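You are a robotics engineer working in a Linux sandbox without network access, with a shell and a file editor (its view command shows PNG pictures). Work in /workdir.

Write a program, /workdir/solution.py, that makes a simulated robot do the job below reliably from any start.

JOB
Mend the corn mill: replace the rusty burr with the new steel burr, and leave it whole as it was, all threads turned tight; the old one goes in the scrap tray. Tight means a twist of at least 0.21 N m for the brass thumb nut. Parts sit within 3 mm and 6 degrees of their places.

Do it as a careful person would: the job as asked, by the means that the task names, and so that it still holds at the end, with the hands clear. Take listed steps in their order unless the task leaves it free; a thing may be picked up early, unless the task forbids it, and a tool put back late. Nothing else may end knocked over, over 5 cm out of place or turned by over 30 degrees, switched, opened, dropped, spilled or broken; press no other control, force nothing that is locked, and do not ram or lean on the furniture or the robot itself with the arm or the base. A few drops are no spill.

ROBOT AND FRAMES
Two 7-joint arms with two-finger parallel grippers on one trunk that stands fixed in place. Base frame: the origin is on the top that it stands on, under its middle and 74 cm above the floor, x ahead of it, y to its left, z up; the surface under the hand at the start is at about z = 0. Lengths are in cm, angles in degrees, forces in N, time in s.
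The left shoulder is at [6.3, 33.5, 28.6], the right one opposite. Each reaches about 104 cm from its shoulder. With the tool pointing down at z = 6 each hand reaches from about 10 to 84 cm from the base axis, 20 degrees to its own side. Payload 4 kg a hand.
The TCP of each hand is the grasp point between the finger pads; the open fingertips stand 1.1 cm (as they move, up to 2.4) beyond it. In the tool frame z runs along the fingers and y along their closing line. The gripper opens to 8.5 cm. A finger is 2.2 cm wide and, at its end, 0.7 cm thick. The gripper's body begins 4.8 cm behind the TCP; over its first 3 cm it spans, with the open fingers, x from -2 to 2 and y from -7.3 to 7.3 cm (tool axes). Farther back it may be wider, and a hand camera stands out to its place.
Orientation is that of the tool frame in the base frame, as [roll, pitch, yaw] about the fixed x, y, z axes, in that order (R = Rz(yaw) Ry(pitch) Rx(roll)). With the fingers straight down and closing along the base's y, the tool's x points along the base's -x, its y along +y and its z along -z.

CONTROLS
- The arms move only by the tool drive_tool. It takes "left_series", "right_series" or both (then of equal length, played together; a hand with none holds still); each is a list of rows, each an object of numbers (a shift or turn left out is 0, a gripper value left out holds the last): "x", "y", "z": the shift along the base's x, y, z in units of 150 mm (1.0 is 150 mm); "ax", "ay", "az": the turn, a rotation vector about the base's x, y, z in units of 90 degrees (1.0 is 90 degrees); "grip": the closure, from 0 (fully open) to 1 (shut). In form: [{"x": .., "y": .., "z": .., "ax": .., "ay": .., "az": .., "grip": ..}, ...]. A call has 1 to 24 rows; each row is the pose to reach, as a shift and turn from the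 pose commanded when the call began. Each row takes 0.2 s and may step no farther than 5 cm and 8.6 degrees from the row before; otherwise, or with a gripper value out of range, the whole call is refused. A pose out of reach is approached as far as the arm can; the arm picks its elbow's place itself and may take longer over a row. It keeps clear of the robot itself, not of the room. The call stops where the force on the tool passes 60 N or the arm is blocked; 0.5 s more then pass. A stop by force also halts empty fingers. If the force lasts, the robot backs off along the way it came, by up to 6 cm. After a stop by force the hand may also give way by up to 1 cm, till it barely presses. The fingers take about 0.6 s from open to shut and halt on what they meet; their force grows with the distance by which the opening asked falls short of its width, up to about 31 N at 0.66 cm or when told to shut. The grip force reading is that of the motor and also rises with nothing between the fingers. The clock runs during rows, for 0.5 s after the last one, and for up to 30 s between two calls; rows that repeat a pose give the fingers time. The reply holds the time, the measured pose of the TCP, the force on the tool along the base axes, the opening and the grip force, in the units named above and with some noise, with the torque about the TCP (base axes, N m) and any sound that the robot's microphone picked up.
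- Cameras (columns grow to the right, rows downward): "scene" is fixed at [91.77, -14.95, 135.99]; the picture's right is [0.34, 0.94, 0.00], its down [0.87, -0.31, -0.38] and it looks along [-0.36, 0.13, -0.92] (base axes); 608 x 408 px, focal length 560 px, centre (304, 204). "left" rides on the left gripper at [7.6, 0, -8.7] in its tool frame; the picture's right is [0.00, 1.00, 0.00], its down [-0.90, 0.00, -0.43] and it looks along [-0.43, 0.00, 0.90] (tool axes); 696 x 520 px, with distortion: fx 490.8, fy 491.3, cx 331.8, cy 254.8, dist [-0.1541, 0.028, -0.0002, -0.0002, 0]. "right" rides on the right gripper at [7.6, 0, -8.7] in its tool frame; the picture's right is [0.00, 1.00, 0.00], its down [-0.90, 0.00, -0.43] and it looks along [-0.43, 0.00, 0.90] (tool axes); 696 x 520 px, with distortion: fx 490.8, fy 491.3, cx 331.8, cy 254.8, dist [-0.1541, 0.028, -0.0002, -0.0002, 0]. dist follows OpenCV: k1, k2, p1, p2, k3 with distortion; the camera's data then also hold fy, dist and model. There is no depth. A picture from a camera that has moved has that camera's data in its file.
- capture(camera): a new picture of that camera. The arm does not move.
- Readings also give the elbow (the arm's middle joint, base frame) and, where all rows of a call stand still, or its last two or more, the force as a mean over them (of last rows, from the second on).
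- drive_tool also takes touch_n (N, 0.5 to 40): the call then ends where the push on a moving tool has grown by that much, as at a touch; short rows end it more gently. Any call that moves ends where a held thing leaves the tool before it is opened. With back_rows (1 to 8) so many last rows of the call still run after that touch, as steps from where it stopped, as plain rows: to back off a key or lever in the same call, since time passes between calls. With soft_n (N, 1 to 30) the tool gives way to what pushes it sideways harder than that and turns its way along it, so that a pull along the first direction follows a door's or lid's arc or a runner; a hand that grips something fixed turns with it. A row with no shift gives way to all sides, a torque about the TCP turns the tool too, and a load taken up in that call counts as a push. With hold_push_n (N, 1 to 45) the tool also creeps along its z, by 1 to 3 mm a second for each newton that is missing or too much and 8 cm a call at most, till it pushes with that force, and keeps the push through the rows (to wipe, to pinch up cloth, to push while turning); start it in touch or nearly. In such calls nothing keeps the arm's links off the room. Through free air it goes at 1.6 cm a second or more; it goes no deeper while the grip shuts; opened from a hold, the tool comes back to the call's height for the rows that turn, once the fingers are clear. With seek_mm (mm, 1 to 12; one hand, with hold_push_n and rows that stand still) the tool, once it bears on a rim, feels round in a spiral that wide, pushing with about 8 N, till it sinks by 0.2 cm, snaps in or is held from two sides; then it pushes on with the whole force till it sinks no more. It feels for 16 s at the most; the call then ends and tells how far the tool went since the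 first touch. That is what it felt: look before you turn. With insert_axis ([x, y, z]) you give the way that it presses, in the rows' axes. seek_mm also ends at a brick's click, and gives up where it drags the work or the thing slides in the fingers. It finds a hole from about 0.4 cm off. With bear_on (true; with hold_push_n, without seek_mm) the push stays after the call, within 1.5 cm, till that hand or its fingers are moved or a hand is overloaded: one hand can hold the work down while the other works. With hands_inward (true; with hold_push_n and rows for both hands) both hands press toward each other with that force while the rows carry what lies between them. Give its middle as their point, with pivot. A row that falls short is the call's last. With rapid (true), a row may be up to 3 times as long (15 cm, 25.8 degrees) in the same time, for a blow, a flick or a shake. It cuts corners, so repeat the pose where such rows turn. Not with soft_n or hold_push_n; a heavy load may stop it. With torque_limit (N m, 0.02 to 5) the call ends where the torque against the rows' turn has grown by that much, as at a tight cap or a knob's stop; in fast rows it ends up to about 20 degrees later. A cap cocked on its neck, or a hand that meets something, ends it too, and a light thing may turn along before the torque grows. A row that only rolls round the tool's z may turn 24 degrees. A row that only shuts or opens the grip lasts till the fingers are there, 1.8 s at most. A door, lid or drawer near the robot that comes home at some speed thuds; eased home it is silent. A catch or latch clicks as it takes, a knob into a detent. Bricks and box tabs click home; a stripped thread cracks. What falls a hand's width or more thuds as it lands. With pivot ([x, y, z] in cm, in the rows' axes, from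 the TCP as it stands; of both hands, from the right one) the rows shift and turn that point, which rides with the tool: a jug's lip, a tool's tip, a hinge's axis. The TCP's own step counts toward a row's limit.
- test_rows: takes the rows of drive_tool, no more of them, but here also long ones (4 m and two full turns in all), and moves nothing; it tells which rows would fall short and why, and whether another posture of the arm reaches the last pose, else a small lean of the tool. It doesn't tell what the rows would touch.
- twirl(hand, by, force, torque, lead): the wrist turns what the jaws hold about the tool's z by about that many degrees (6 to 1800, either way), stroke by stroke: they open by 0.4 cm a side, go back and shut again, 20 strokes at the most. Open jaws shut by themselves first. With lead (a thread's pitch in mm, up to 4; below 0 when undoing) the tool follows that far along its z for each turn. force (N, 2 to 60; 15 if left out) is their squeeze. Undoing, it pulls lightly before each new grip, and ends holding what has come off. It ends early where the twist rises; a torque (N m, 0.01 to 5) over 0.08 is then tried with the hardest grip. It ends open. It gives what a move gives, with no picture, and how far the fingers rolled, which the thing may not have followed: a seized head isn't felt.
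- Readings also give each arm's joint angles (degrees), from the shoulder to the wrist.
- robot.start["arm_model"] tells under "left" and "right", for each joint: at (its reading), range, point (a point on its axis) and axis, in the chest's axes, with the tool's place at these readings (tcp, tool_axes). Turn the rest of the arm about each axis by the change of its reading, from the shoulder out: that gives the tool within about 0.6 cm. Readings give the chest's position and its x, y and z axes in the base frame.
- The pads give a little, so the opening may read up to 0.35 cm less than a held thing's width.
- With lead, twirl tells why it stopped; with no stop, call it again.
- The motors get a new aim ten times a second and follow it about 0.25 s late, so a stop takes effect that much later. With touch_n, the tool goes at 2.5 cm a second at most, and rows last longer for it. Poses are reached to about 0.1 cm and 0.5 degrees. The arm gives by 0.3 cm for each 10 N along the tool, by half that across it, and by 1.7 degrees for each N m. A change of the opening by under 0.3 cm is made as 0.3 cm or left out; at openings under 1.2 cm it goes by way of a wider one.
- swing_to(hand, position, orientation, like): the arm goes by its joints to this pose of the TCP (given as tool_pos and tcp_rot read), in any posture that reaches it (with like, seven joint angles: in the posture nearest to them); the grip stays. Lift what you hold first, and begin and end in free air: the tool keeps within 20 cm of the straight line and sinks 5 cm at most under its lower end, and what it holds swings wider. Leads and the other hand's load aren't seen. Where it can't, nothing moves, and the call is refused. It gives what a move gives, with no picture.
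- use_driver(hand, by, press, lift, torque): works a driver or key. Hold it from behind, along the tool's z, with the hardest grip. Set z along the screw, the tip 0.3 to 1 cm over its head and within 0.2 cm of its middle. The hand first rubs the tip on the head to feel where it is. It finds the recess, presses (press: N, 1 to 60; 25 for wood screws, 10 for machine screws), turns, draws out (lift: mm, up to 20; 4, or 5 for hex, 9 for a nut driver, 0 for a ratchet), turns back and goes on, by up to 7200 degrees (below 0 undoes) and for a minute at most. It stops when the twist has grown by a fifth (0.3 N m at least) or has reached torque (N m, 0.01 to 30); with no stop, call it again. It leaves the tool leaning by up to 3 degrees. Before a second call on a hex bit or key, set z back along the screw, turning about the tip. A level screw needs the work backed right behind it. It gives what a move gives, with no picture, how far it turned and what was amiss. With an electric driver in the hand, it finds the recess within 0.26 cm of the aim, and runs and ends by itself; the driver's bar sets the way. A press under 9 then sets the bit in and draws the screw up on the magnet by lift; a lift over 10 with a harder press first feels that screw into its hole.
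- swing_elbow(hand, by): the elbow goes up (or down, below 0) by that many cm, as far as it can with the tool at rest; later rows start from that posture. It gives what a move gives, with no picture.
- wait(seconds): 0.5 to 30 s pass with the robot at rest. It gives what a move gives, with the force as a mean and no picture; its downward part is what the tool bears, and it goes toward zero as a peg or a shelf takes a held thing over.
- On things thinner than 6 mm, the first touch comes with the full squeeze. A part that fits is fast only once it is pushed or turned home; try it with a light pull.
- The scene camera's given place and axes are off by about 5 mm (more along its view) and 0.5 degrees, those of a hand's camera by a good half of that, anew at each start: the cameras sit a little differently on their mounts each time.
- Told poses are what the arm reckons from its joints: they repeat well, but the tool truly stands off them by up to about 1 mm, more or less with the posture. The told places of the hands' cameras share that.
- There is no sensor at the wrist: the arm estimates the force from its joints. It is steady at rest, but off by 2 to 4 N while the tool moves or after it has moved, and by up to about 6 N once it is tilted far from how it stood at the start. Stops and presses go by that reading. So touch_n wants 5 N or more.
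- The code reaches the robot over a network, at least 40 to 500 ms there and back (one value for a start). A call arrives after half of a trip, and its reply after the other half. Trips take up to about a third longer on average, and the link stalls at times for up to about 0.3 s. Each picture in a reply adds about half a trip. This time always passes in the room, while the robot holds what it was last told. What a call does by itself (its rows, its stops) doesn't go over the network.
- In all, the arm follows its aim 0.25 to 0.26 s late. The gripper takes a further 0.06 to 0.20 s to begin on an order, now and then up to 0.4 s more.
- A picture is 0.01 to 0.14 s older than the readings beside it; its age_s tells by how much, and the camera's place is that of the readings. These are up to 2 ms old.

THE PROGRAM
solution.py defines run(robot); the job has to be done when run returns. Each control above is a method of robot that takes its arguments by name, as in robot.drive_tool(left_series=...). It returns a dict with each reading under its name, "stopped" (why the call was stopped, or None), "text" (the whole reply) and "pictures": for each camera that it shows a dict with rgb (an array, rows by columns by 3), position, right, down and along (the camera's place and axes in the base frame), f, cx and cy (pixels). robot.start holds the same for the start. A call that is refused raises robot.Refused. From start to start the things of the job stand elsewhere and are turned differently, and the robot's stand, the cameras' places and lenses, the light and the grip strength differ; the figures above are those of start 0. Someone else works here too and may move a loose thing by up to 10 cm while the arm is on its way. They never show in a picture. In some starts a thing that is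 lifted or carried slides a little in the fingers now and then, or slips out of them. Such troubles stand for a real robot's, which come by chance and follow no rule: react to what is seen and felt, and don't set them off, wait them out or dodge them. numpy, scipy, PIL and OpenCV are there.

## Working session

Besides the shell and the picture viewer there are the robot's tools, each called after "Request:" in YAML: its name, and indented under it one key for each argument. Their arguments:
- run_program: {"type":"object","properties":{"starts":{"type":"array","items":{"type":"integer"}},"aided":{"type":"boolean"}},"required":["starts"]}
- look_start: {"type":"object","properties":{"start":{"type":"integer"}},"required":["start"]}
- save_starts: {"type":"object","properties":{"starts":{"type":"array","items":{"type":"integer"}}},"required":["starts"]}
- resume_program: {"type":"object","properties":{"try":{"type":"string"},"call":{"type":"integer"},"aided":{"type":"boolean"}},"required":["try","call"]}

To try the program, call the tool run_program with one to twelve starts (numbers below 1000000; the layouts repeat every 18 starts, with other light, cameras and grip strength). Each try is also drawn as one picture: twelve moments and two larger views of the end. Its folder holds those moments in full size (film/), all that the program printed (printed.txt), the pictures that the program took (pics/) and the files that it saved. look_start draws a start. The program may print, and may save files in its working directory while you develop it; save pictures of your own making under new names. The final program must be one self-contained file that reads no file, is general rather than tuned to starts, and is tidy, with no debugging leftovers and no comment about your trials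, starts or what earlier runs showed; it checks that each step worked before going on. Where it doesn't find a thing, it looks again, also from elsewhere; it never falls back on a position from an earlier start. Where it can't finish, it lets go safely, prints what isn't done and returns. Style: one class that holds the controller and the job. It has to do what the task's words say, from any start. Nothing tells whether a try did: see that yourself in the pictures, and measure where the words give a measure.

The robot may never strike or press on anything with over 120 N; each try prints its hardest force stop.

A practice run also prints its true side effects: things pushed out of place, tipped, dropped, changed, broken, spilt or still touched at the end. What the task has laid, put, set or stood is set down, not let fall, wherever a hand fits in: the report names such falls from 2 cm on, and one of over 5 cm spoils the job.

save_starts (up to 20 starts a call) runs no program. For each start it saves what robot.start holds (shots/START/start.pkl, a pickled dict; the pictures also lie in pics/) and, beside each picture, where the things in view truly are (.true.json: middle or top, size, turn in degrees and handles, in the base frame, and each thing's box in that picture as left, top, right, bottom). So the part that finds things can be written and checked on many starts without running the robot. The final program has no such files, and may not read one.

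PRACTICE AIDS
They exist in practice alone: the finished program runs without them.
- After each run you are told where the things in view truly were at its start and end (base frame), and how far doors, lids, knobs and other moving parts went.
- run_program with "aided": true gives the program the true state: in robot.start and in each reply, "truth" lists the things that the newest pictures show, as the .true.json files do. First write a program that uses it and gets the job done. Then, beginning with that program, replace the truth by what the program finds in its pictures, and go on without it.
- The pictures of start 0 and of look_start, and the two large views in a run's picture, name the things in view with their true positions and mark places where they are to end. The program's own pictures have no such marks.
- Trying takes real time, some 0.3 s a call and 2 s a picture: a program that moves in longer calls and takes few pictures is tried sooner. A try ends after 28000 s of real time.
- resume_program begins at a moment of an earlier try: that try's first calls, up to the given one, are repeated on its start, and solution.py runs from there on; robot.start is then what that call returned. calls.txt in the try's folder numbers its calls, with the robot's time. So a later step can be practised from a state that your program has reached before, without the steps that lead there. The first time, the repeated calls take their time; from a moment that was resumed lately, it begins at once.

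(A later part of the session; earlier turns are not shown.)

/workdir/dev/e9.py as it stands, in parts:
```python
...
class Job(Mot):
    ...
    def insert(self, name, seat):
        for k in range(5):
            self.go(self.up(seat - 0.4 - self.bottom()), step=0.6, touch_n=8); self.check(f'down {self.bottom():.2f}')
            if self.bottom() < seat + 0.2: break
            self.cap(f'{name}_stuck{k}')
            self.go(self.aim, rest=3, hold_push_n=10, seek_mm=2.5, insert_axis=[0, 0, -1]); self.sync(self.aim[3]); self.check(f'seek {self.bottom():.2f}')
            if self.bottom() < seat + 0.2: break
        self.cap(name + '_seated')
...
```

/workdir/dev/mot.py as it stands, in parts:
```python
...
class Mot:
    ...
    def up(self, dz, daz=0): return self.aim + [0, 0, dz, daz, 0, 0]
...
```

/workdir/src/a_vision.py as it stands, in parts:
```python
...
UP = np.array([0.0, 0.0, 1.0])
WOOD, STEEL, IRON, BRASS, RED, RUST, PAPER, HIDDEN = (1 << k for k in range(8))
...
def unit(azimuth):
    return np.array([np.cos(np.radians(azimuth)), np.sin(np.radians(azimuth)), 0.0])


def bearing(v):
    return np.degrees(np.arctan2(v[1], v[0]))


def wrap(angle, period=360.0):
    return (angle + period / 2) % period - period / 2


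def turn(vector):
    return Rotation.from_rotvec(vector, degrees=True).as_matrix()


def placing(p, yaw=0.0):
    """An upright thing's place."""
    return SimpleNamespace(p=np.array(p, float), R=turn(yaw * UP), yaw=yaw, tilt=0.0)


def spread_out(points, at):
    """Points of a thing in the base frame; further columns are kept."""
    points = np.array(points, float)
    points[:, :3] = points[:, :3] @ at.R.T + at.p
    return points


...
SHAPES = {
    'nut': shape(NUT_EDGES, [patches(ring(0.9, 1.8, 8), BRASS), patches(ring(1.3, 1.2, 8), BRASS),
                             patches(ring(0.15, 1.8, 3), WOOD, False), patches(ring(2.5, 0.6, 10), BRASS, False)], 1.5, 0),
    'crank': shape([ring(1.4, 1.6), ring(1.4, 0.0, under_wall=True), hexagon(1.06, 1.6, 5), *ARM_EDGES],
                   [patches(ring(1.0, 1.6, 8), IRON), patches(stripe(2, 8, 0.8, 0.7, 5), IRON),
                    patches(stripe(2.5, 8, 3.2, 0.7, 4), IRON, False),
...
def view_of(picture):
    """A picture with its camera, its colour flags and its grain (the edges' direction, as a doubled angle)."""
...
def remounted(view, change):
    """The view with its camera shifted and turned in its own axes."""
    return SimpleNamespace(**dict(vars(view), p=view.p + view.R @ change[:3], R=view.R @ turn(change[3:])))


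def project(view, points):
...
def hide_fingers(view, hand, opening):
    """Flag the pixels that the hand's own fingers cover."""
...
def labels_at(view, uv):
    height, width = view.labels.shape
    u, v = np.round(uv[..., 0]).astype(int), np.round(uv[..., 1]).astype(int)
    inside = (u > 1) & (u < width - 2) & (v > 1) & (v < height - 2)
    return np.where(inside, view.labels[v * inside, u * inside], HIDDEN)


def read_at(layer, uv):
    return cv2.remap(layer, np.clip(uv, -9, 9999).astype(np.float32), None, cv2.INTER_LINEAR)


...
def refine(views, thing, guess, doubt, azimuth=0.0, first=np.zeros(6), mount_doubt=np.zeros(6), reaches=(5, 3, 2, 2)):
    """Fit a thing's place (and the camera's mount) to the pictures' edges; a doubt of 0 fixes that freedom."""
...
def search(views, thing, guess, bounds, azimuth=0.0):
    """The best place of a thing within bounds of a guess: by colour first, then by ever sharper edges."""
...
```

View /workdir/view/b.png

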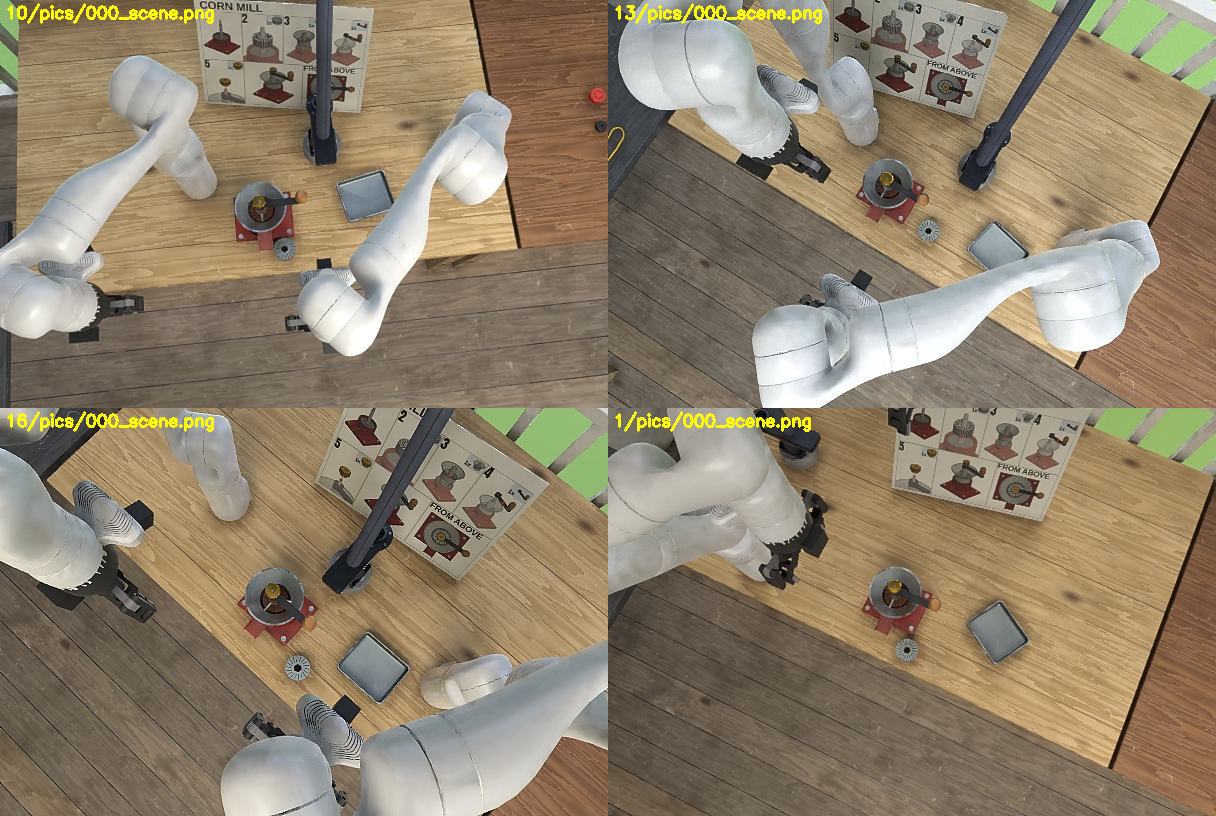

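```bash
cd /workdir && cat > src/b_job.py <<'E'


def plausible(fit):
    return fit.edges > 0.38 and fit.colours > 0.4


# ---------------------------------------------------------------- the hand, the parts and the room they need
# A post is [x, y, top, radius]; a ball is [x, y, z, radius].

SIDES = {'left': 1, 'right': -1}
SPINDLE_TOP, THREAD_START, LEAD = 17.4, 16.3, 0.125
TRAY_FLOOR, PLATE_TOP = 0.4, 0.7
TWIST = 0.35
ROBOT_POSTS = np.array([[6, 33, 99, 7], [6, -33, 99, 7], [-1, 0, 99, 4], [2, 0, 15, 7]], float)
BURR_POSTS = [(0, 0, 2.2, 2.8)]
POSTS = {
    'nut': [(0, 0, 1.8, 1.6)],
    'crank': [(0, 0, 1.6, 1.4), *((x, 0, 1, 1) for x in (2.5, 4.2, 6, 7.7)), (10, 0, 5.4, 1.4)],
    'hopper': [(0, 0, 5.85, 6.2), (0, 0, 7.7, 1.4)],
    'steel burr': BURR_POSTS,
    'rusty burr': BURR_POSTS,
    'tray': [(x, y, 2.5, 2.7) for x in (-4.3, -1.4, 1.4, 4.3) for y in (-3.3, 0, 3.3)],
    'mill': [(0, 0, 7, 5), (0, 0, SPINDLE_TOP, 0.8), (0, -6, 5, 2.2), (0, -8, 4.2, 2),
             *((x, y, 1.3, 1.9) for x in np.linspace(-5.9, 5.9, 6) for y in np.linspace(-4.4, 4.4, 5))],
    'leaflet': [(x, y + 1.5, min(26.5, 2 * y + 4), 1.8) for x in np.arange(-20, 21, 2.5) for y in np.arange(0, 17, 2.5)],
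}


def part(seat, width, opening, height, sides, back=0.0, lean=0.0, spin=0.0):
    """A part's seat on the spindle, and its grasp: the TCP's height over its underside and distance behind
    its bore, the azimuths at which the pads lie flat on it, and how far it may spin in them."""
    return SimpleNamespace(seat=seat, width=width, opening=opening, height=height, sides=np.array(sides, float),
                           back=back, lean=lean, spin=spin)


# The spindle stands far above a seated burr, so the hand takes that from aslant.
BURR = part(6.2, 5.55, 6.6, 3.05, range(10, 360, 20), back=0.4, lean=33, spin=9)
BURR_FROM_ABOVE = part(6.2, 5.55, 6.6, 2.4, range(10, 360, 20), spin=9)
PARTS = {
    'nut': part(15.6, 3.0, 4.3, 2.9, range(0, 360, 15)),
    'crank': part(14.0, 1.6, 3.2, 2.5, [180], back=2.8, spin=5),
    'hopper': part(6.2, 2.45, 4.0, 7.8, [a + b for a in range(0, 360, 60) for b in (-7.5, 7.5)], spin=20),
    'steel burr': BURR,
    'rusty burr': BURR,
}


def pose_of(p, azimuth, lean=0.0):
    return np.array([*p, azimuth, lean, 0.0])


def raised(pose, height, spin=0.0):
    return pose + [0, 0, height, spin, 0, 0]


def tool_axes(pose):
    return Rotation.from_euler('xyz', [180 + pose[5], -pose[4], pose[3]], degrees=True).as_matrix()


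def hand_at(pose):
    return SimpleNamespace(p=pose[:3], R=tool_axes(pose))


def grasp_of(grip, at, azimuth):
    return pose_of(at.p - grip.back * unit(azimuth) + grip.height * UP, azimuth, grip.lean)


def grasps(grip, at):
    return [grasp_of(grip, at, azimuth) for azimuth in at.yaw + grip.sides]


def in_steps(start, stops, step=4.5, spin=8.0):
    """Poses from a start through some stops, at most a step and a spin apart."""
    poses = []
    for stop in stops:
        size = max(np.linalg.norm((stop - start)[:3]) / step, np.linalg.norm((stop - start)[3:]) / spin)
        poses += list(np.linspace(start, stop, int(size * 0.9999) + 2)[1:])
        start = stop
    return poses


def hand_balls(opening):
    y = opening / 2
    finger = np.array([(0, y + 0.2, 1.0, 1.1), (0, y + 0.7, -0.6, 1.4), (0, y + 1.6, -2.6, 1.8), (0, y / 2 + 3.4, -5.5, 2),
                       (0, 3, -7, 2.3), (6, 2.4, -15.3, 2.7)])
    return np.vstack([finger, finger * [1, -1, 1, 1], (0, 0, -7, 2.3), (0, 0, -12, 4.2), (-4.3, 0, -10, 2.8),
                      (8.1, 0, -9.8, 2.7), (0, 0, -18, 4.8), (0, 0, -24, 4.8), (0, 0, -31, 5.5)])


def beside(points, posts):
    """The level distance of each point from each post."""
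    return np.hypot(points[..., None, 0] - posts[:, 0], points[..., None, 1] - posts[:, 1]) - posts[:, 3]


def clearance(balls, posts):
    aside, above = beside(balls, posts), balls[:, None, 2] - posts[:, 2]
    distance = np.where((aside > 0) & (above > 0), np.hypot(aside, above), np.maximum(aside, above))
    return (distance - balls[:, None, 3]).min()


def excess(value, scale):
    return (np.maximum(value, 0) / scale) ** 2


def strain(shoulder, pose):
    """How awkward a pose is for an arm with its elbow up: cramped, stretched, or the wrist near a limit or straight."""
    fingers = tool_axes(pose)[:, 2]
    wrist = pose[:3] - 31 * fingers - shoulder
    reach, out = np.linalg.norm(wrist), unit(bearing(wrist))
    pitch = np.arcsin(wrist[2] / reach) - np.arccos(np.clip((reach ** 2 + 31.4 ** 2 - 42.1 ** 2) / (62.8 * reach), -1, 1))
    bend = np.degrees(np.arccos(np.clip(fingers @ (out * np.cos(pitch) + UP * np.sin(pitch)), -1, 1)))
    backward = np.degrees(np.arcsin(np.clip(fingers @ (UP * np.cos(pitch) - out * np.sin(pitch)), -1, 1)))
    return (excess(33 - reach, 3) + excess(reach - 64, 4) + excess(bend - 90, 10) + excess(28 - bend, 6)
            + excess(backward + 10, 10) + excess(abs(pose[3] - bearing(wrist)) - 110, 40))


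class MillMender:
    """The controller and the job. A step that goes wrong raises RuntimeError and is tried again."""

    def __init__(self, robot):
        self.robot, self.reply = robot, robot.start
        self.hand = self.shoulder = self.aim = None
        self.mount = np.zeros(6)            # the hand camera's offset from its told place
        self.scene_offset = np.zeros(3)     # the same for the scene camera
        self.at, self.mislaid = {}, set()   # where things stand, and which have to be looked for first
        self.spots = {}                     # where parts are laid aside
        self.held = self.hold = None        # the held part's name, and its place in the tool frame
        self.table = None                   # a map of the distance to the end of the bare top
        self.stroke = None                  # the azimuths between which the hand can turn over the spindle
        self.run_down = 0.0                 # how far the nut has been turned on

    # ------------------------------------------------------------ moving

    def call(self, control, **arguments):
        reply = getattr(self.robot, control)(**arguments)
        if 't' in reply:
            self.reply = reply
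        return reply

    def read(self, name):
        return self.reply[f'{self.hand}_{name}']

    def measured(self):
        roll, pitch, yaw = self.read('tcp_rot')
        return np.array([*self.read('tool_pos'), self.aim[3] + wrap(yaw - self.aim[3]), -pitch, wrap(roll - 180)])

    def outward(self, p):
        return bearing(p[:3] - self.shoulder)

    def series(self, poses, opening=None):
        """The rows that lead from the aim through some poses."""
        rows, last = [], np.zeros(3)
        grip = {} if opening is None else {'grip': float(np.clip(1 - opening / 8.53, 0, 1))}
        for pose in poses:
            spin = Rotation.from_matrix(tool_axes(pose) @ tool_axes(self.aim).T).as_rotvec(degrees=True)
            long_way = spin * (1 - 360 / max(np.linalg.norm(spin), 1e-9))
            last = spin if np.linalg.norm(spin - last) < np.linalg.norm(long_way - last) else long_way
            values = np.r_[(pose - self.aim)[:3] / 15, last / 90].round(7).tolist()
            rows.append(dict(zip(('x', 'y', 'z', 'ax', 'ay', 'az'), values), **grip))
        return {f'{self.hand}_series': rows}

    def move(self, *stops, step=4.5, spin=8.0, opening=None, **feel):
        """Move through some stops. Returns False at a touch that was felt for; any other halt is a trouble."""
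        poses = in_steps(self.aim, stops, step, spin)
        while poses:
            count = min(24, len(poses))
            while count > 1 and abs(poses[count - 1][3] - self.aim[3]) > 110 and np.any(poses[count - 1][4:] != self.aim[4:]):
                count -= 1
            stopped = self.call('drive_tool', **self.series(poses[:count], opening), **feel)['stopped']
            self.aim, poses = poses[count - 1], poses[count:]
            off = self.measured() - self.aim
            short = 'hold_push_n' in feel or np.linalg.norm(off[:3]) > 0.7 or np.linalg.norm(off[3:]) > 5
            if stopped or short:
                self.aim = self.measured()
            self.check_hold()
            if (stopped or short) and not feel:
                raise RuntimeError(stopped or 'the arm fell short')
            if stopped or short:
                return False
        return True

    def jaws(self, opening):
        self.call('drive_tool', **self.series([self.aim], opening))
        return self.read('gripper_width')

    def reachable(self, stops):
        poses = in_steps(self.aim, stops, 200, 60)
        return len(poses) <= 24 and f'{self.hand} hand would fall short' not in self.call('test_rows', **self.series(poses))

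    def use(self, hand):
        """Work with one hand, lifted clear; the other waits high up at its own side."""
        shifts = {}
        for name, side in SIDES.items():
            p = np.array(self.reply[f'{name}_tool_pos'])
            shifts[name] = max(46 - p[2], 0) * UP if name == hand else [36, 46 * side, 52] - p
        count = int(max(map(np.linalg.norm, shifts.values())) / 4.8) + 1
        self.call('drive_tool', **{f'{name}_series': [dict(zip('xyz', (shift * (k + 1) / count / 15).tolist()))
                                                      for k in range(count)] for name, shift in shifts.items()})
        self.hand, self.shoulder = hand, np.array([6.3, 33.5 * SIDES[hand], 28.6])
        self.take_bearings()

    def take_bearings(self):
        """Aim where the hand is, with its azimuth counted from the arm's outward direction."""
        self.aim = pose_of(self.shoulder, self.outward(np.array(self.read('tool_pos'))))
        self.aim = self.measured()

    def swing_over(self, p):
        """Swing into a plain posture, with the camera looking straight down on a place."""
        azimuth = float(self.outward(p))
        self.call('swing_to', hand=self.hand, position=[float(p[0]), float(p[1]), 46.0], orientation=[180, -25, azimuth],
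                  like=[-SIDES[self.hand] * azimuth, 15, 0, 80, 0, 70, 0])
        self.take_bearings()
        self.check_hold()

    def regroup(self):
        """Rise clear of everything and swing over the middle of the work."""
        mill = self.at['mill']
        if self.aim[2] < 40:
            clear = raised(self.aim, max(31 - self.aim[2], 0))
            self.move(clear)
            self.move(raised(clear + np.pad(mill.p - clear[:3], (0, 3)) * [0.2, 0.2, 0, 0, 0, 0], 41 - clear[2]))
        self.swing_over(mill.p + 8 * unit(mill.yaw))

    # ------------------------------------------------------------ planning

    def posts(self, site=None):
        """What stands in the way, leaving out the things at the site that is being worked on."""
        return np.vstack([ROBOT_POSTS] + [spread_out(POSTS[name], at) for name, at in self.at.items()
                                          if site is None or np.linalg.norm((at.p - site)[:2]) > 1.5])

    def route(self, stops, opening):
        """A way through some stops that arches over whatever stands in between."""
        body, posts = hand_balls(opening), self.posts()
        posts = posts[posts[:, 2] < 40]
        if self.held:
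            body = np.vstack([body, spread_out([(x, y, r, r) for x, y, _, r in POSTS[self.held]], self.hold)])
        way, corners = [self.aim], [0]
        for stop in stops:
            way += in_steps(way[-1], [stop], 1.5)
            corners.append(len(way) - 1)
        way = np.array(way)
        for pose in way:
            balls = spread_out(body, hand_at(pose))
            room = balls[:, 3:] + 1.3
            pose[2] += np.where(beside(balls, posts) < room, posts[:, 2] + room - balls[:, 2:3], 0).max(initial=0)
        peaks = [0]
        while peaks[-1] < len(way) - 1:
            rises = way[peaks[-1] + 1:, 2] - way[peaks[-1], 2]
            slopes = rises / np.arange(1, len(rises) + 1)
            peaks.append(peaks[-1] + 1 + np.flatnonzero(slopes > slopes.max() - 1e-6)[-1])
        way[:, 2] = np.interp(np.arange(len(way)), peaks, way[peaks, 2])
        way = [self.aim, *way[sorted({*peaks, *corners})], stops[-1]]
        return [a for a, b in zip(way[1:-1], way) if np.abs(a - b).max() > 0.05 and np.abs(a - way[-1]).max() > 0.05] + way[-1:]

    def way_over(self, pose, height, opening):
        """The easiest way to a height over a pose from which the arm can go down to it, or None."""
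        end = raised(pose, height)
        halfway = (self.aim + end) / 2 * [1, 1, 1, 1, 0, 0]
        over_mill = pose_of(self.at['mill'].p + 30 * UP, halfway[3])
        ways = [self.route(stops, opening) for stops in ([end], [halfway, end], [over_mill, end])]
        ways.sort(key=lambda way: sum(1 + min(strain(self.shoulder, a), 20) for a in in_steps(self.aim, way)))
        return next((way for way in ways if self.reachable(way + [pose])), None)

    def ranked(self, poses, opening, posts):
        """Costs and poses, the easiest and roomiest first, wound either way round; those that don't fit are left out."""
        body, rated = hand_balls(opening), []
        for pose in poses:
            room, out = clearance(spread_out(body, hand_at(pose)), posts), self.outward(pose)
            for azimuth in out + wrap(pose[3] - out) + np.array([0, -360, 360]):
                wound = raised(pose, 0, azimuth - pose[3])
                if room > -0.7 and abs(azimuth - out) < 200:
                    cost = strain(self.shoulder, wound) + strain(self.shoulder, raised(wound, 8)) + excess(2 - room, 0.6)
                    rated.append((cost, wound))
        return sorted(rated, key=lambda entry: entry[0] + abs(entry[1][3] - self.aim[3]) / 150)

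    def travel(self, poses, height=0.0, site=None, opening=None):
        """Go to a height over the handiest of some poses, and return that pose."""
        width = opening or self.read('gripper_width')
        if abs(self.read('joint angles')[4]) > 105:
            self.regroup()
        elif self.read('elbow')[2] < 42:
            self.call('swing_elbow', hand=self.hand, by=8)
        for first_try in (True, False):
            for _, pose in self.ranked(poses, width, self.posts(site))[:10]:
                way = self.way_over(pose, height, width)
                if way:
                    self.move(*way, opening=opening)
                    return pose
            if first_try:
                self.regroup()
        raise RuntimeError('the arm finds no way there')

    def map_table(self, views):
        """Map the top round the mill, a cell to a cm: how far it is from each cell to where no wood was seen."""
        cells = np.dstack([*np.meshgrid(np.arange(-45, 46), np.arange(-45, 46)), np.zeros((91, 91))]) + self.at['mill'].p
        wood = np.any([labels_at(view, project(view, cells)) & WOOD for view in views], axis=0).astype(np.uint8)
        wood = cv2.morphologyEx(cv2.medianBlur(wood, 3), cv2.MORPH_CLOSE, np.ones((4, 4), np.uint8), borderValue=0)
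        self.table = SimpleNamespace(cells=cells, room=cv2.distanceTransform(wood, cv2.DIST_L2, 5))

    def choose_spot(self, name):
        """A place on the bare top near the mill, with room to set a part down and to take it up again."""
        mill, grip, cells = self.at['mill'], PARTS[name], self.table.cells
        posts = np.vstack([self.posts()] + [spread_out(POSTS[other], at) for other, at in self.spots.items() if other != name])
        room = np.minimum(self.table.room, beside(cells, posts).min(axis=2)).astype(np.float32)
        places, options = cells[::2, ::2].reshape(-1, 3), []
        reach = np.linalg.norm((places - self.shoulder)[:, :2], axis=1)
        effort = np.linalg.norm(places - mill.p, axis=1) / 10 + excess(33 - reach, 3) + excess(reach - 64, 3)
        if 'steel burr' in self.at and name != 'steel burr':
            effort += excess(9 + POSTS[name][0][3] - np.linalg.norm(places - self.at['steel burr'].p, axis=1), 4)
        for spin in range(-150, 181, 30) if name == 'crank' else [0]:
            feet = spread_out(POSTS[name], placing((0, 0, 0), mill.yaw + spin))
            free = (read_at(room, (places[:, None] + feet[:, :3] - cells[0, 0])[..., :2]) - feet[:, 3]).min(axis=1)
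            costs = effort + excess(4.5 - free, 1.6) + abs(spin) / 150
            options += [(costs[k], placing(places[k], mill.yaw + spin)) for k in np.argsort(costs)[:60] if free[k] > 1.2]
        options = [(cost + best[0], at, best[1]) for cost, at in options
                   for best in self.ranked(grasps(grip, at)[::1 if name == 'crank' else 2], grip.opening + 1, posts)[:1]]
        options.sort(key=lambda option: option[0])
        while options:
            _, at, pose = options[0]
            if self.way_over(pose, 7, grip.opening):
                self.spots[name] = at
                return
            options = [other for other in options if np.linalg.norm((other[2] - pose) * [1, 1, 0, 0.1, 0, 0]) > 4]
        raise RuntimeError(f'there is no room for the {name}')

    # ------------------------------------------------------------ looking

    def look(self):
        view = remounted(view_of(self.call('capture', camera=self.hand)['pictures'][self.hand]), self.mount)
        hide_fingers(view, hand_at(self.measured()), self.read('gripper_width'))
        return view

    def look_at_scene(self):
        view = view_of(self.call('capture', camera='scene')['pictures']['scene'])
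        view.p += self.scene_offset
        return view

    def look_down_on(self, p, side=0.0):
        poses = [pose_of(p, self.outward(p) + side + spin, lean) for spin in (0, -30, 30) for lean in (5, 20, 35)]
        self.travel([pose - np.pad(29 * tool_axes(pose)[:, 2], (0, 3)) for pose in poses])
        return self.look()

    def on_spindle(self, at):
        return at.p[2] > 5 and np.linalg.norm((at.p - self.at['mill'].p)[:2]) < 1

    def within(self, name, p, half_size):
        return name in self.at and np.all(abs((p - self.at[name].p) @ self.at[name].R)[:2] < half_size)

    def floor_under(self, p):
        return TRAY_FLOOR if self.within('tray', p, (5, 4)) else PLATE_TOP if self.within('mill', p, (7.5, 6)) else 0.0

    def sight(self, name, view, guess, reach):
        """Look for a thing within reach of a guess, along the spindle or over the top, and note where it is."""
        thing = SHAPES[name]
        if self.on_spindle(guess):
            fit = search([view], thing, guess, [0.2, 0.2, reach, 1, 5, 25 * reach], guess.yaw)
            seat = PARTS[name].seat
            p = self.at['mill'].p + (seat if fit.p[2] < seat + 0.25 else fit.p[2]) * UP
        else:
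            fit = search([view], thing, guess, [reach, reach, 0, 0, 0, 180])
            floor = self.floor_under(fit.p) if name in PARTS else 0.0
            if floor != guess.p[2]:
                fit = search([view], thing, placing([*fit.p[:2], floor], fit.yaw), [1, 1, 0, 0, 0, 180])
            p = fit.p
        if plausible(fit):
            self.at[name] = placing(p, fit.yaw)
            self.mislaid.discard(name)
        return plausible(fit)

    def where(self, name):
        """Where a thing is. A mislaid one is looked for where it was last, from several sides, and then all round."""
        if name in self.at and name not in self.mislaid:
            return self.at[name]
        mill = self.at['mill']
        last = self.at.pop(name, None) or placing(mill.p + 15 * unit(mill.yaw))
        guesses = [(placing(last.p * [1, 1, 0]), 25)]
        if name in PARTS and np.linalg.norm((last.p - mill.p)[:2]) < 4:
            length = SPINDLE_TOP - PARTS[name].seat + 1
            guesses.insert(0, (placing(mill.p + (SPINDLE_TOP + 0.5 - length / 2) * UP, last.yaw), length / 2))
        outlooks = [(last.p * [1, 1, 0.5], side, guesses) for side in (0, 90, -90)]
        outlooks += [(p, 0, [(placing(p), 25)]) for p in (mill.p + 22 * unit(mill.yaw + a) for a in (0, 60, 180, 120))]
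        try:
            for p, side, near in outlooks:
                view = self.look_down_on(p, side)
                if any(self.sight(name, view, *guess) for guess in near):
                    return self.at[name]
                if side and self.sight(name, self.look_at_scene(), mill, 50):
                    return self.at[name]
            raise RuntimeError(f'the {name} is nowhere to be seen')
        finally:
            self.at.setdefault(name, last)

    def confirm(self, name, leeway):
        """Look again at a thing. It is a trouble if it is gone, or has moved by more than the leeway."""
        before = self.at[name]
        if not self.sight(name, self.look(), before, 0.8 if self.on_spindle(before) else 11):
            self.mislaid.add(name)
            raise RuntimeError(f'the {name} is not where it was')
        at = self.at[name]
        spin = wrap(at.yaw - before.yaw, SHAPES[name].period) if SHAPES[name].period else 0.0
        self.at[name] = placing(at.p, before.yaw + spin)
        if np.linalg.norm(at.p - before.p) > leeway or abs(spin) > 15 * leeway:
            raise RuntimeError(f'the {name} has moved')
        return self.at[name]

    # ------------------------------------------------------------ handling

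    def held_at(self):
        hand = hand_at(self.measured())
        R = hand.R @ self.hold.R
        return SimpleNamespace(p=hand.p + hand.R @ self.hold.p, R=R, yaw=bearing(R[:, 0]))

    def hold_as(self, at):
        hand = hand_at(self.measured())
        self.hold = SimpleNamespace(p=(at.p - hand.p) @ hand.R, R=hand.R.T @ at.R)

    def holding(self, p, yaw):
        """The pose that holds the part upright at a place."""
        R = turn(yaw * UP) @ self.hold.R.T
        roll, pitch, azimuth = Rotation.from_matrix(R).as_euler('xyz', degrees=True)
        return np.array([*(p - R @ self.hold.p), self.aim[3] + wrap(azimuth - self.aim[3]), -pitch, wrap(roll - 180)])

    def check_hold(self):
        name = self.held
        if name and ('left the tool' in (self.reply['stopped'] or '') or self.read('gripper_width') < PARTS[name].width - 0.6):
            at = self.held_at()
            self.at[name], self.held = placing(at.p, at.yaw), None
            self.mislaid.add(name)
            raise RuntimeError(f'the {name} has slipped out of the fingers')

    def gauge(self):
        """Measure how the held part sits in the fingers; tells whether it was seen there."""
        views, thing, guess, spin = [self.look()], SHAPES[self.held], self.held_at(), PARTS[self.held].spin
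        for slide, tilt in ((0.8, 10), (1.6, 25)):
            fit = search(views, thing, guess, [slide, 0.3, slide, 1, tilt, spin], self.aim[3])
            if abs(fit.x[4]) < 2.5:
                fit = refine(views, thing, guess, [0.4, 0.15, 0.4, 0, 0, spin / 2], self.aim[3], fit.x[:6] * [1, 1, 1, 0, 0, 1])
            if plausible(fit):
                self.hold_as(fit)
                return True
        return False

    def reach_for(self, name, grip, poses):
        """Bring the open fingers round a part, with a look from higher up and another at the last moment."""
        at = self.at[name]
        grasp = self.travel(poses, 7, at.p, grip.opening + 1)
        side = grasp[3] - at.yaw
        for height, leeway in ((2.5, 1.5), (0.0, 1.0)):
            at = self.confirm(name, leeway)
            grasp = grasp_of(grip, at, at.yaw + side)
            if height:
                self.move(raised(grasp, height), opening=grip.opening)
        self.move(raised(grasp, 2))
        if not self.move(grasp, step=1.0, touch_n=10) and self.aim[2] > grasp[2] + 0.3:
            raise RuntimeError(f'the fingers met something at the {name}')

    def pinch(self, name):
        if abs(self.jaws(0) - PARTS[name].width) > 0.3:
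            raise RuntimeError(f'the fingers did not close on the {name}')

    def lift(self):
        at = self.held_at()
        self.move(raised(self.aim, max(SPINDLE_TOP + 1.5 - at.p[2], 0) if self.on_spindle(at) else 3), step=1.5)

    def take(self, name, grip=None):
        if self.held == name:
            return
        grip = grip or PARTS[name]
        self.reach_for(name, grip, grasps(grip, self.where(name)))
        self.pinch(name)
        self.hold_as(self.at[name])
        self.hold.p[1], self.held = 0.0, name
        if not self.gauge():
            self.held = None
            raise RuntimeError(f'the {name} does not sit right in the fingers')
        del self.at[name]
        self.lift()

    def carry(self, p, yaws, height):
        """Bring the held part to a height over a place, turned as suits the arm best; returns its yaw."""
        pose = self.travel([self.holding(p, yaw) for yaw in yaws], height, p)
        return bearing((tool_axes(pose) @ self.hold.R)[:, 0])

    def lower(self, floor):
        """Let the held part down till it is borne; tells whether that was at the height expected."""
        for _ in range(3):
            before = self.held_at().p[2]
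            self.move(raised(self.aim, floor - 0.4 - before), step=0.6, touch_n=7)
            if self.held_at().p[2] < floor + 0.3:
                return True
            if self.held_at().p[2] > before - 0.2:
                break
        return False

    def let_go(self, p):
        """Open on a part that stands at a place, draw back and see that it has stayed."""
        name, self.held = self.held, None
        self.at[name] = placing(p, self.held_at().yaw)
        self.jaws(PARTS[name].opening)
        self.move(raised(self.aim, 7))
        return self.confirm(name, 1.5)

    def set_down(self, p, yaw):
        self.gauge()
        self.move(self.holding(p + 3 * UP, yaw))
        if not self.lower(p[2]):
            return False
        self.let_go(p)
        return True

    def ease_on(self, seat, yaw):
        """Slide the held part down the spindle, feeling for the bore and then for the flats where it sticks."""
        def home():
            return self.lower(seat) and (not self.gauge() or self.held_at().p[2] < seat + 0.5)

        if home():
            return True
        self.move(self.aim, self.aim, self.aim, hold_push_n=10, seek_mm=2.5, insert_axis=[0, 0, -1])
        if home():
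            return True
        for spin in (7, -7, 14, -14, 21, -21) if self.held in ('steel burr', 'crank') else ():
            p = self.held_at().p + 0.3 * UP
            self.move(raised(self.aim, 0.3), self.holding(p, yaw + spin))
            if home():
                return True
        return False

    # ------------------------------------------------------------ the job

    def outlooks(self):
        """Views of the top, each with the place and the reach to search: the scene camera's first, then the hands'."""
        ahead = placing((45, 0, 0))
        yield view_of(self.robot.start['pictures']['scene']), ahead, 55
        for hand in SIDES:
            self.use(hand)
        yield self.look_at_scene(), ahead, 55
        for hand, side in SIDES.items():
            self.use(hand)
            for azimuth in (-20, 25, 65):
                p = self.shoulder * [1, 1, 0] + 48 * unit(-side * azimuth)
                self.swing_over(p)
                yield self.look(), placing(p), 35

    def find_mill(self):
        """Find the mill and the leaflet, and choose the arm that reaches the one without passing over the other."""
        for view, guess, reach in self.outlooks():
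            if self.sight('mill', view, guess, reach):
                break
        else:
            raise RuntimeError('the mill is nowhere to be seen')
        mill = self.at['mill']
        self.sight('leaflet', view, mill, 55)

        def hindrance(hand):
            arm = np.linspace([6.3, 33.5 * SIDES[hand], 0], mill.p, 20)
            blocked = 'leaflet' in self.at and beside(arm, spread_out(POSTS['leaflet'], self.at['leaflet'])).min() < 3
            return abs(np.linalg.norm(arm[0] - mill.p) - 50) + 20 * blocked

        self.use(min(SIDES, key=hindrance))

    def measure_mill(self):
        """Measure the mill from several sides, which also tells how the hand's camera really sits, and take stock."""
        self.mount, rough = np.zeros(6), self.at['mill']
        self.regroup()
        scene, views = self.look_at_scene(), [self.look()]
        if not self.sight('mill', views[0], rough, 5):
            raise RuntimeError('the hand does not see the mill')
        if not self.sight('leaflet', views[0], self.at.get('leaflet', rough), 8 if 'leaflet' in self.at else 55):
            self.sight('leaflet', scene, rough, 55)
        mill = self.at['mill']
        over = pose_of(mill.p + 27 * UP, self.outward(mill.p))
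        self.move(over)
        low = raised(over, PARTS['nut'].seat + PARTS['nut'].height - 27)
        spans = [next((a for a in way * np.array([150, 125, 100, 75]) if self.reachable([low, raised(low, 0, a)])), way * 50)
                 for way in (-1, 1)]
        self.stroke = over[3] + np.array(spans)
        for height, spin in ((0, spans[1] * 2 / 3), (0, 0), (-3, spans[0] / 2), (-3, spans[0])):
            self.move(raised(over, height, spin))
            views.append(self.look())
        fit = refine(views, SHAPES['mill'], mill, [0.5, 0.5, 0.1, 0, 0, 2], mount_doubt=[0.25] * 6,
                     reaches=(14, 12, 10, 8, 6, 4, 3, 2, 2))
        if not plausible(fit):
            raise RuntimeError('the views of the mill do not agree')
        self.mount, self.at['mill'] = fit.x[6:], placing(fit.p * [1, 1, 0], fit.yaw)
        mill, views = self.at['mill'], [remounted(view, self.mount) for view in views]
        in_scene = search([scene], SHAPES['mill'], mill, [4, 4, 0, 0, 0, 5])
        if plausible(in_scene):
            self.scene_offset = self.scene_offset + mill.p - in_scene.p
            scene.p += mill.p - in_scene.p
        for name in ('nut', 'crank', 'hopper', 'rusty burr'):
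            self.at[name] = placing(mill.p + PARTS[name].seat * UP, mill.yaw)
        for name in ('tray', 'steel burr'):
            if not any(self.sight(name, view, mill, 45) for view in (views[0], scene)):
                self.mislaid.add(name)
        self.map_table(views + [scene])

    def make_room(self):
        for name in ('tray', 'steel burr'):
            self.where(name)
        for name in ('hopper', 'crank', 'nut'):
            self.choose_spot(name)

    def reach_for_nut(self, azimuth):
        grip = PARTS['nut']
        self.reach_for('nut', grip, [grasp_of(grip, self.where('nut'), azimuth)])

    def turn_nut(self, start, end, **feel):
        """One stroke of the wrist that follows the thread; the fingers first go back to its start."""
        level = pose_of([*self.at['mill'].p[:2], self.aim[2]], self.aim[3])
        if abs(self.aim[3] - start) > 5:
            self.jaws(3.9)
        if np.any(level != self.aim):
            self.move(level)
        if abs(self.aim[3] - start) > 5:
            self.move(raised(level, 0, start - level[3]), spin=23.5)
        self.pinch('nut')
        return self.move(raised(self.aim, LEAD * (end - start) / 360, end - start), spin=20, **feel)

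    def undo_nut(self):
        """Turn the nut up its thread till a light pull lifts it off."""
        if self.held or not self.on_spindle(self.where('nut')):
            return
        grip = PARTS['nut']
        self.reach_for_nut(self.stroke[0])
        while self.aim[2] - grip.height < THREAD_START + 0.7:
            self.turn_nut(*self.stroke)
            level = self.aim
            if level[2] - grip.height > THREAD_START + 0.08:
                if self.move(raised(level, 0.7), step=0.25, touch_n=7):
                    self.hold_as(placing(self.aim[:3] - grip.height * UP))
                    self.held = 'nut'
                    del self.at['nut']
                    self.lift()
                    return
                self.move(level)
        raise RuntimeError('the nut does not come off')

    def lay_aside(self, name, grip=None):
        if name not in self.spots:
            self.choose_spot(name)
        spot = self.spots[name]
        if not self.held and np.linalg.norm(self.where(name).p - spot.p) < 1.5:
            return
        self.take(name, grip)
        yaw = self.carry(spot.p, [spot.yaw] if name == 'crank' else range(0, 360, 15), 3.5)
        if not self.set_down(spot.p, yaw):
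            self.mislaid |= {other for other, at in self.at.items() if other != 'mill' and at.p[2] == 0}
            self.lift()
            for other in sorted(self.mislaid - {'leaflet'}):
                self.where(other)
            del self.spots[name]
            raise RuntimeError(f'something lies where the {name} was to go')

    def scrap(self):
        """Lay the rusty burr in the middle of the tray."""
        name = 'rusty burr'
        self.where('tray')
        if not self.held and self.floor_under(self.where(name).p) == TRAY_FLOOR:
            return
        self.take(name)
        yaw = self.carry(self.at['tray'].p + TRAY_FLOOR * UP, range(0, 360, 10), 8)
        self.move(self.holding(self.confirm('tray', 2).p + 3.9 * UP, yaw))
        if not self.set_down(self.confirm('tray', 2).p + TRAY_FLOOR * UP, yaw):
            raise RuntimeError('the burr did not reach the floor of the tray')
        if self.floor_under(self.at[name].p) != TRAY_FLOOR:
            raise RuntimeError('the burr is not in the tray')

    def seated(self, name, seat):
        at = self.where(name)
        askew = abs(wrap(at.yaw - self.at['mill'].yaw)) if name == 'crank' else 0
        return self.on_spindle(at) and at.p[2] < seat + 0.35 and askew < 15

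    def cramped(self, name):
        """Whether the burr lies where the slanting hand can't well get at it."""
        at = self.at[name]
        options = self.ranked(grasps(BURR, at), BURR.opening + 1, self.posts(at.p))
        return not self.on_spindle(at) and min((cost for cost, _ in options), default=99) > 8

    def install(self, name):
        """Put a part on the spindle, turned as it was; the nut comes to rest on the start of its thread."""
        mill, period = self.at['mill'], SHAPES[name].period
        seat = THREAD_START if name == 'nut' else PARTS[name].seat
        if not self.held and self.seated(name, seat):
            return
        if not self.held and name == 'steel burr' and self.cramped(name):
            self.lay_aside(name, BURR_FROM_ABOVE)
        if self.held and abs(self.holding(mill.p, 0)[4]) < PARTS[name].lean / 2:
            self.lay_aside(name)
        self.take(name)
        yaw = self.carry(mill.p + seat * UP, mill.yaw + np.arange(0, 360, period or 15), SPINDLE_TOP + 1.5 - seat)
        for height in (0.9, 0.5):
            self.gauge()
            self.move(self.holding(mill.p + (SPINDLE_TOP + height) * UP, yaw), step=1.0)
        if not self.ease_on(seat, yaw):
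            raise RuntimeError(f'the {name} does not go down the spindle')
        self.let_go(mill.p + seat * UP)
        self.spots.pop(name, None)
        if not self.seated(name, seat):
            raise RuntimeError(f'the {name} does not sit on its seat')

    def run_nut_down(self):
        """Turn the nut on in long strokes, stopping well short of its seat."""
        span = self.stroke[1] - self.stroke[0]
        self.install('nut')
        self.reach_for_nut(self.stroke[1])
        while self.run_down + span < 360 * (THREAD_START - PARTS['nut'].seat - 0.05) / LEAD:
            self.run_down += span
            if not self.turn_nut(*self.stroke[::-1], torque_limit=0.45):
                break
        self.at['nut'] = placing(self.aim[:3] - PARTS['nut'].height * UP)
        self.jaws(PARTS['nut'].opening)
        self.move(raised(self.aim, 7))

    def tighten_nut(self):
        """Twirl the nut till it bears the twist twice over."""
        self.reach_for_nut(self.stroke @ [0.3, 0.7])
        tight = 0
        for _ in range(7):
            reply = self.call('twirl', hand=self.hand, by=720, force=20, torque=TWIST, lead=10 * LEAD)
            self.take_bearings()
            tight = tight + 1 if 'torque asked' in (reply['stopped'] or '') else 0
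            if tight == 2:
                break
        self.move(raised(self.aim, 7))
        if tight < 2 or self.confirm('nut', 1).p[2] > PARTS['nut'].seat:
            raise RuntimeError('the nut is not tight on its seat')

    def inspect(self):
        """See that the old burr is still in the tray and the mill whole, and end with the hand high up."""
        self.mislaid.add('tray')
        self.where('tray')
        self.confirm('rusty burr', 11)
        self.scrap()
        mill = self.at['mill']
        if not plausible(refine([self.look_down_on(mill.p + 4 * UP)], SHAPES['mill'], mill, [0.2, 0.2, 0.1, 0, 0, 2])):
            raise RuntimeError('the mill does not look whole')

    def recover(self):
        """Get the hand, with the part that it holds, clear of the work."""
        if self.held:
            self.lift()
        elif self.hand and self.aim[2] < 26:
            self.jaws(self.read('gripper_width') + 1)
            self.move(raised(self.aim, 7))

    def give_up(self):
        """Set down what is held, and draw back."""
        if self.held:
            self.attempt(self.lay_aside, self.held)
        if self.hand:
            self.attempt(self.recover)

    def attempt(self, step, *arguments):
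        for count in range(6):
            try:
                if count:
                    self.recover()
                step(*arguments)
                return True
            except (RuntimeError, self.robot.Refused) as trouble:
                print(f'Trouble: {trouble}')
        return False

    def run(self):
        steps = [('find the mill', self.find_mill), ('measure the mill', self.measure_mill),
                 ('find room for the parts', self.make_room), ('undo the nut', self.undo_nut),
                 *((f'take the {name} off', self.lay_aside, name) for name in ('nut', 'crank', 'hopper')),
                 ('put the rusty burr in the tray', self.scrap),
                 *((f'fit the {name}', self.install, name) for name in ('steel burr', 'hopper', 'crank')),
                 ('screw the nut on', self.run_nut_down), ('tighten the nut', self.tighten_nut),
                 ('check the work', self.inspect)]
        for index, (_, *step) in enumerate(steps):
            if not self.attempt(*step):
                self.give_up()
                print('Not done: ' + ', '.join(title for title, *_ in steps[index:]) + '.')
                return
        print('The mill is mended.')


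def run(robot):
    MillMender(robot).run()
E
cat src/a_vision.py src/b_job.py > /tmp/s.py && python -m py_compile /tmp/s.py && wc /tmp/s.py
```

```text
 1106  6810 55728 /tmp/s.py
```

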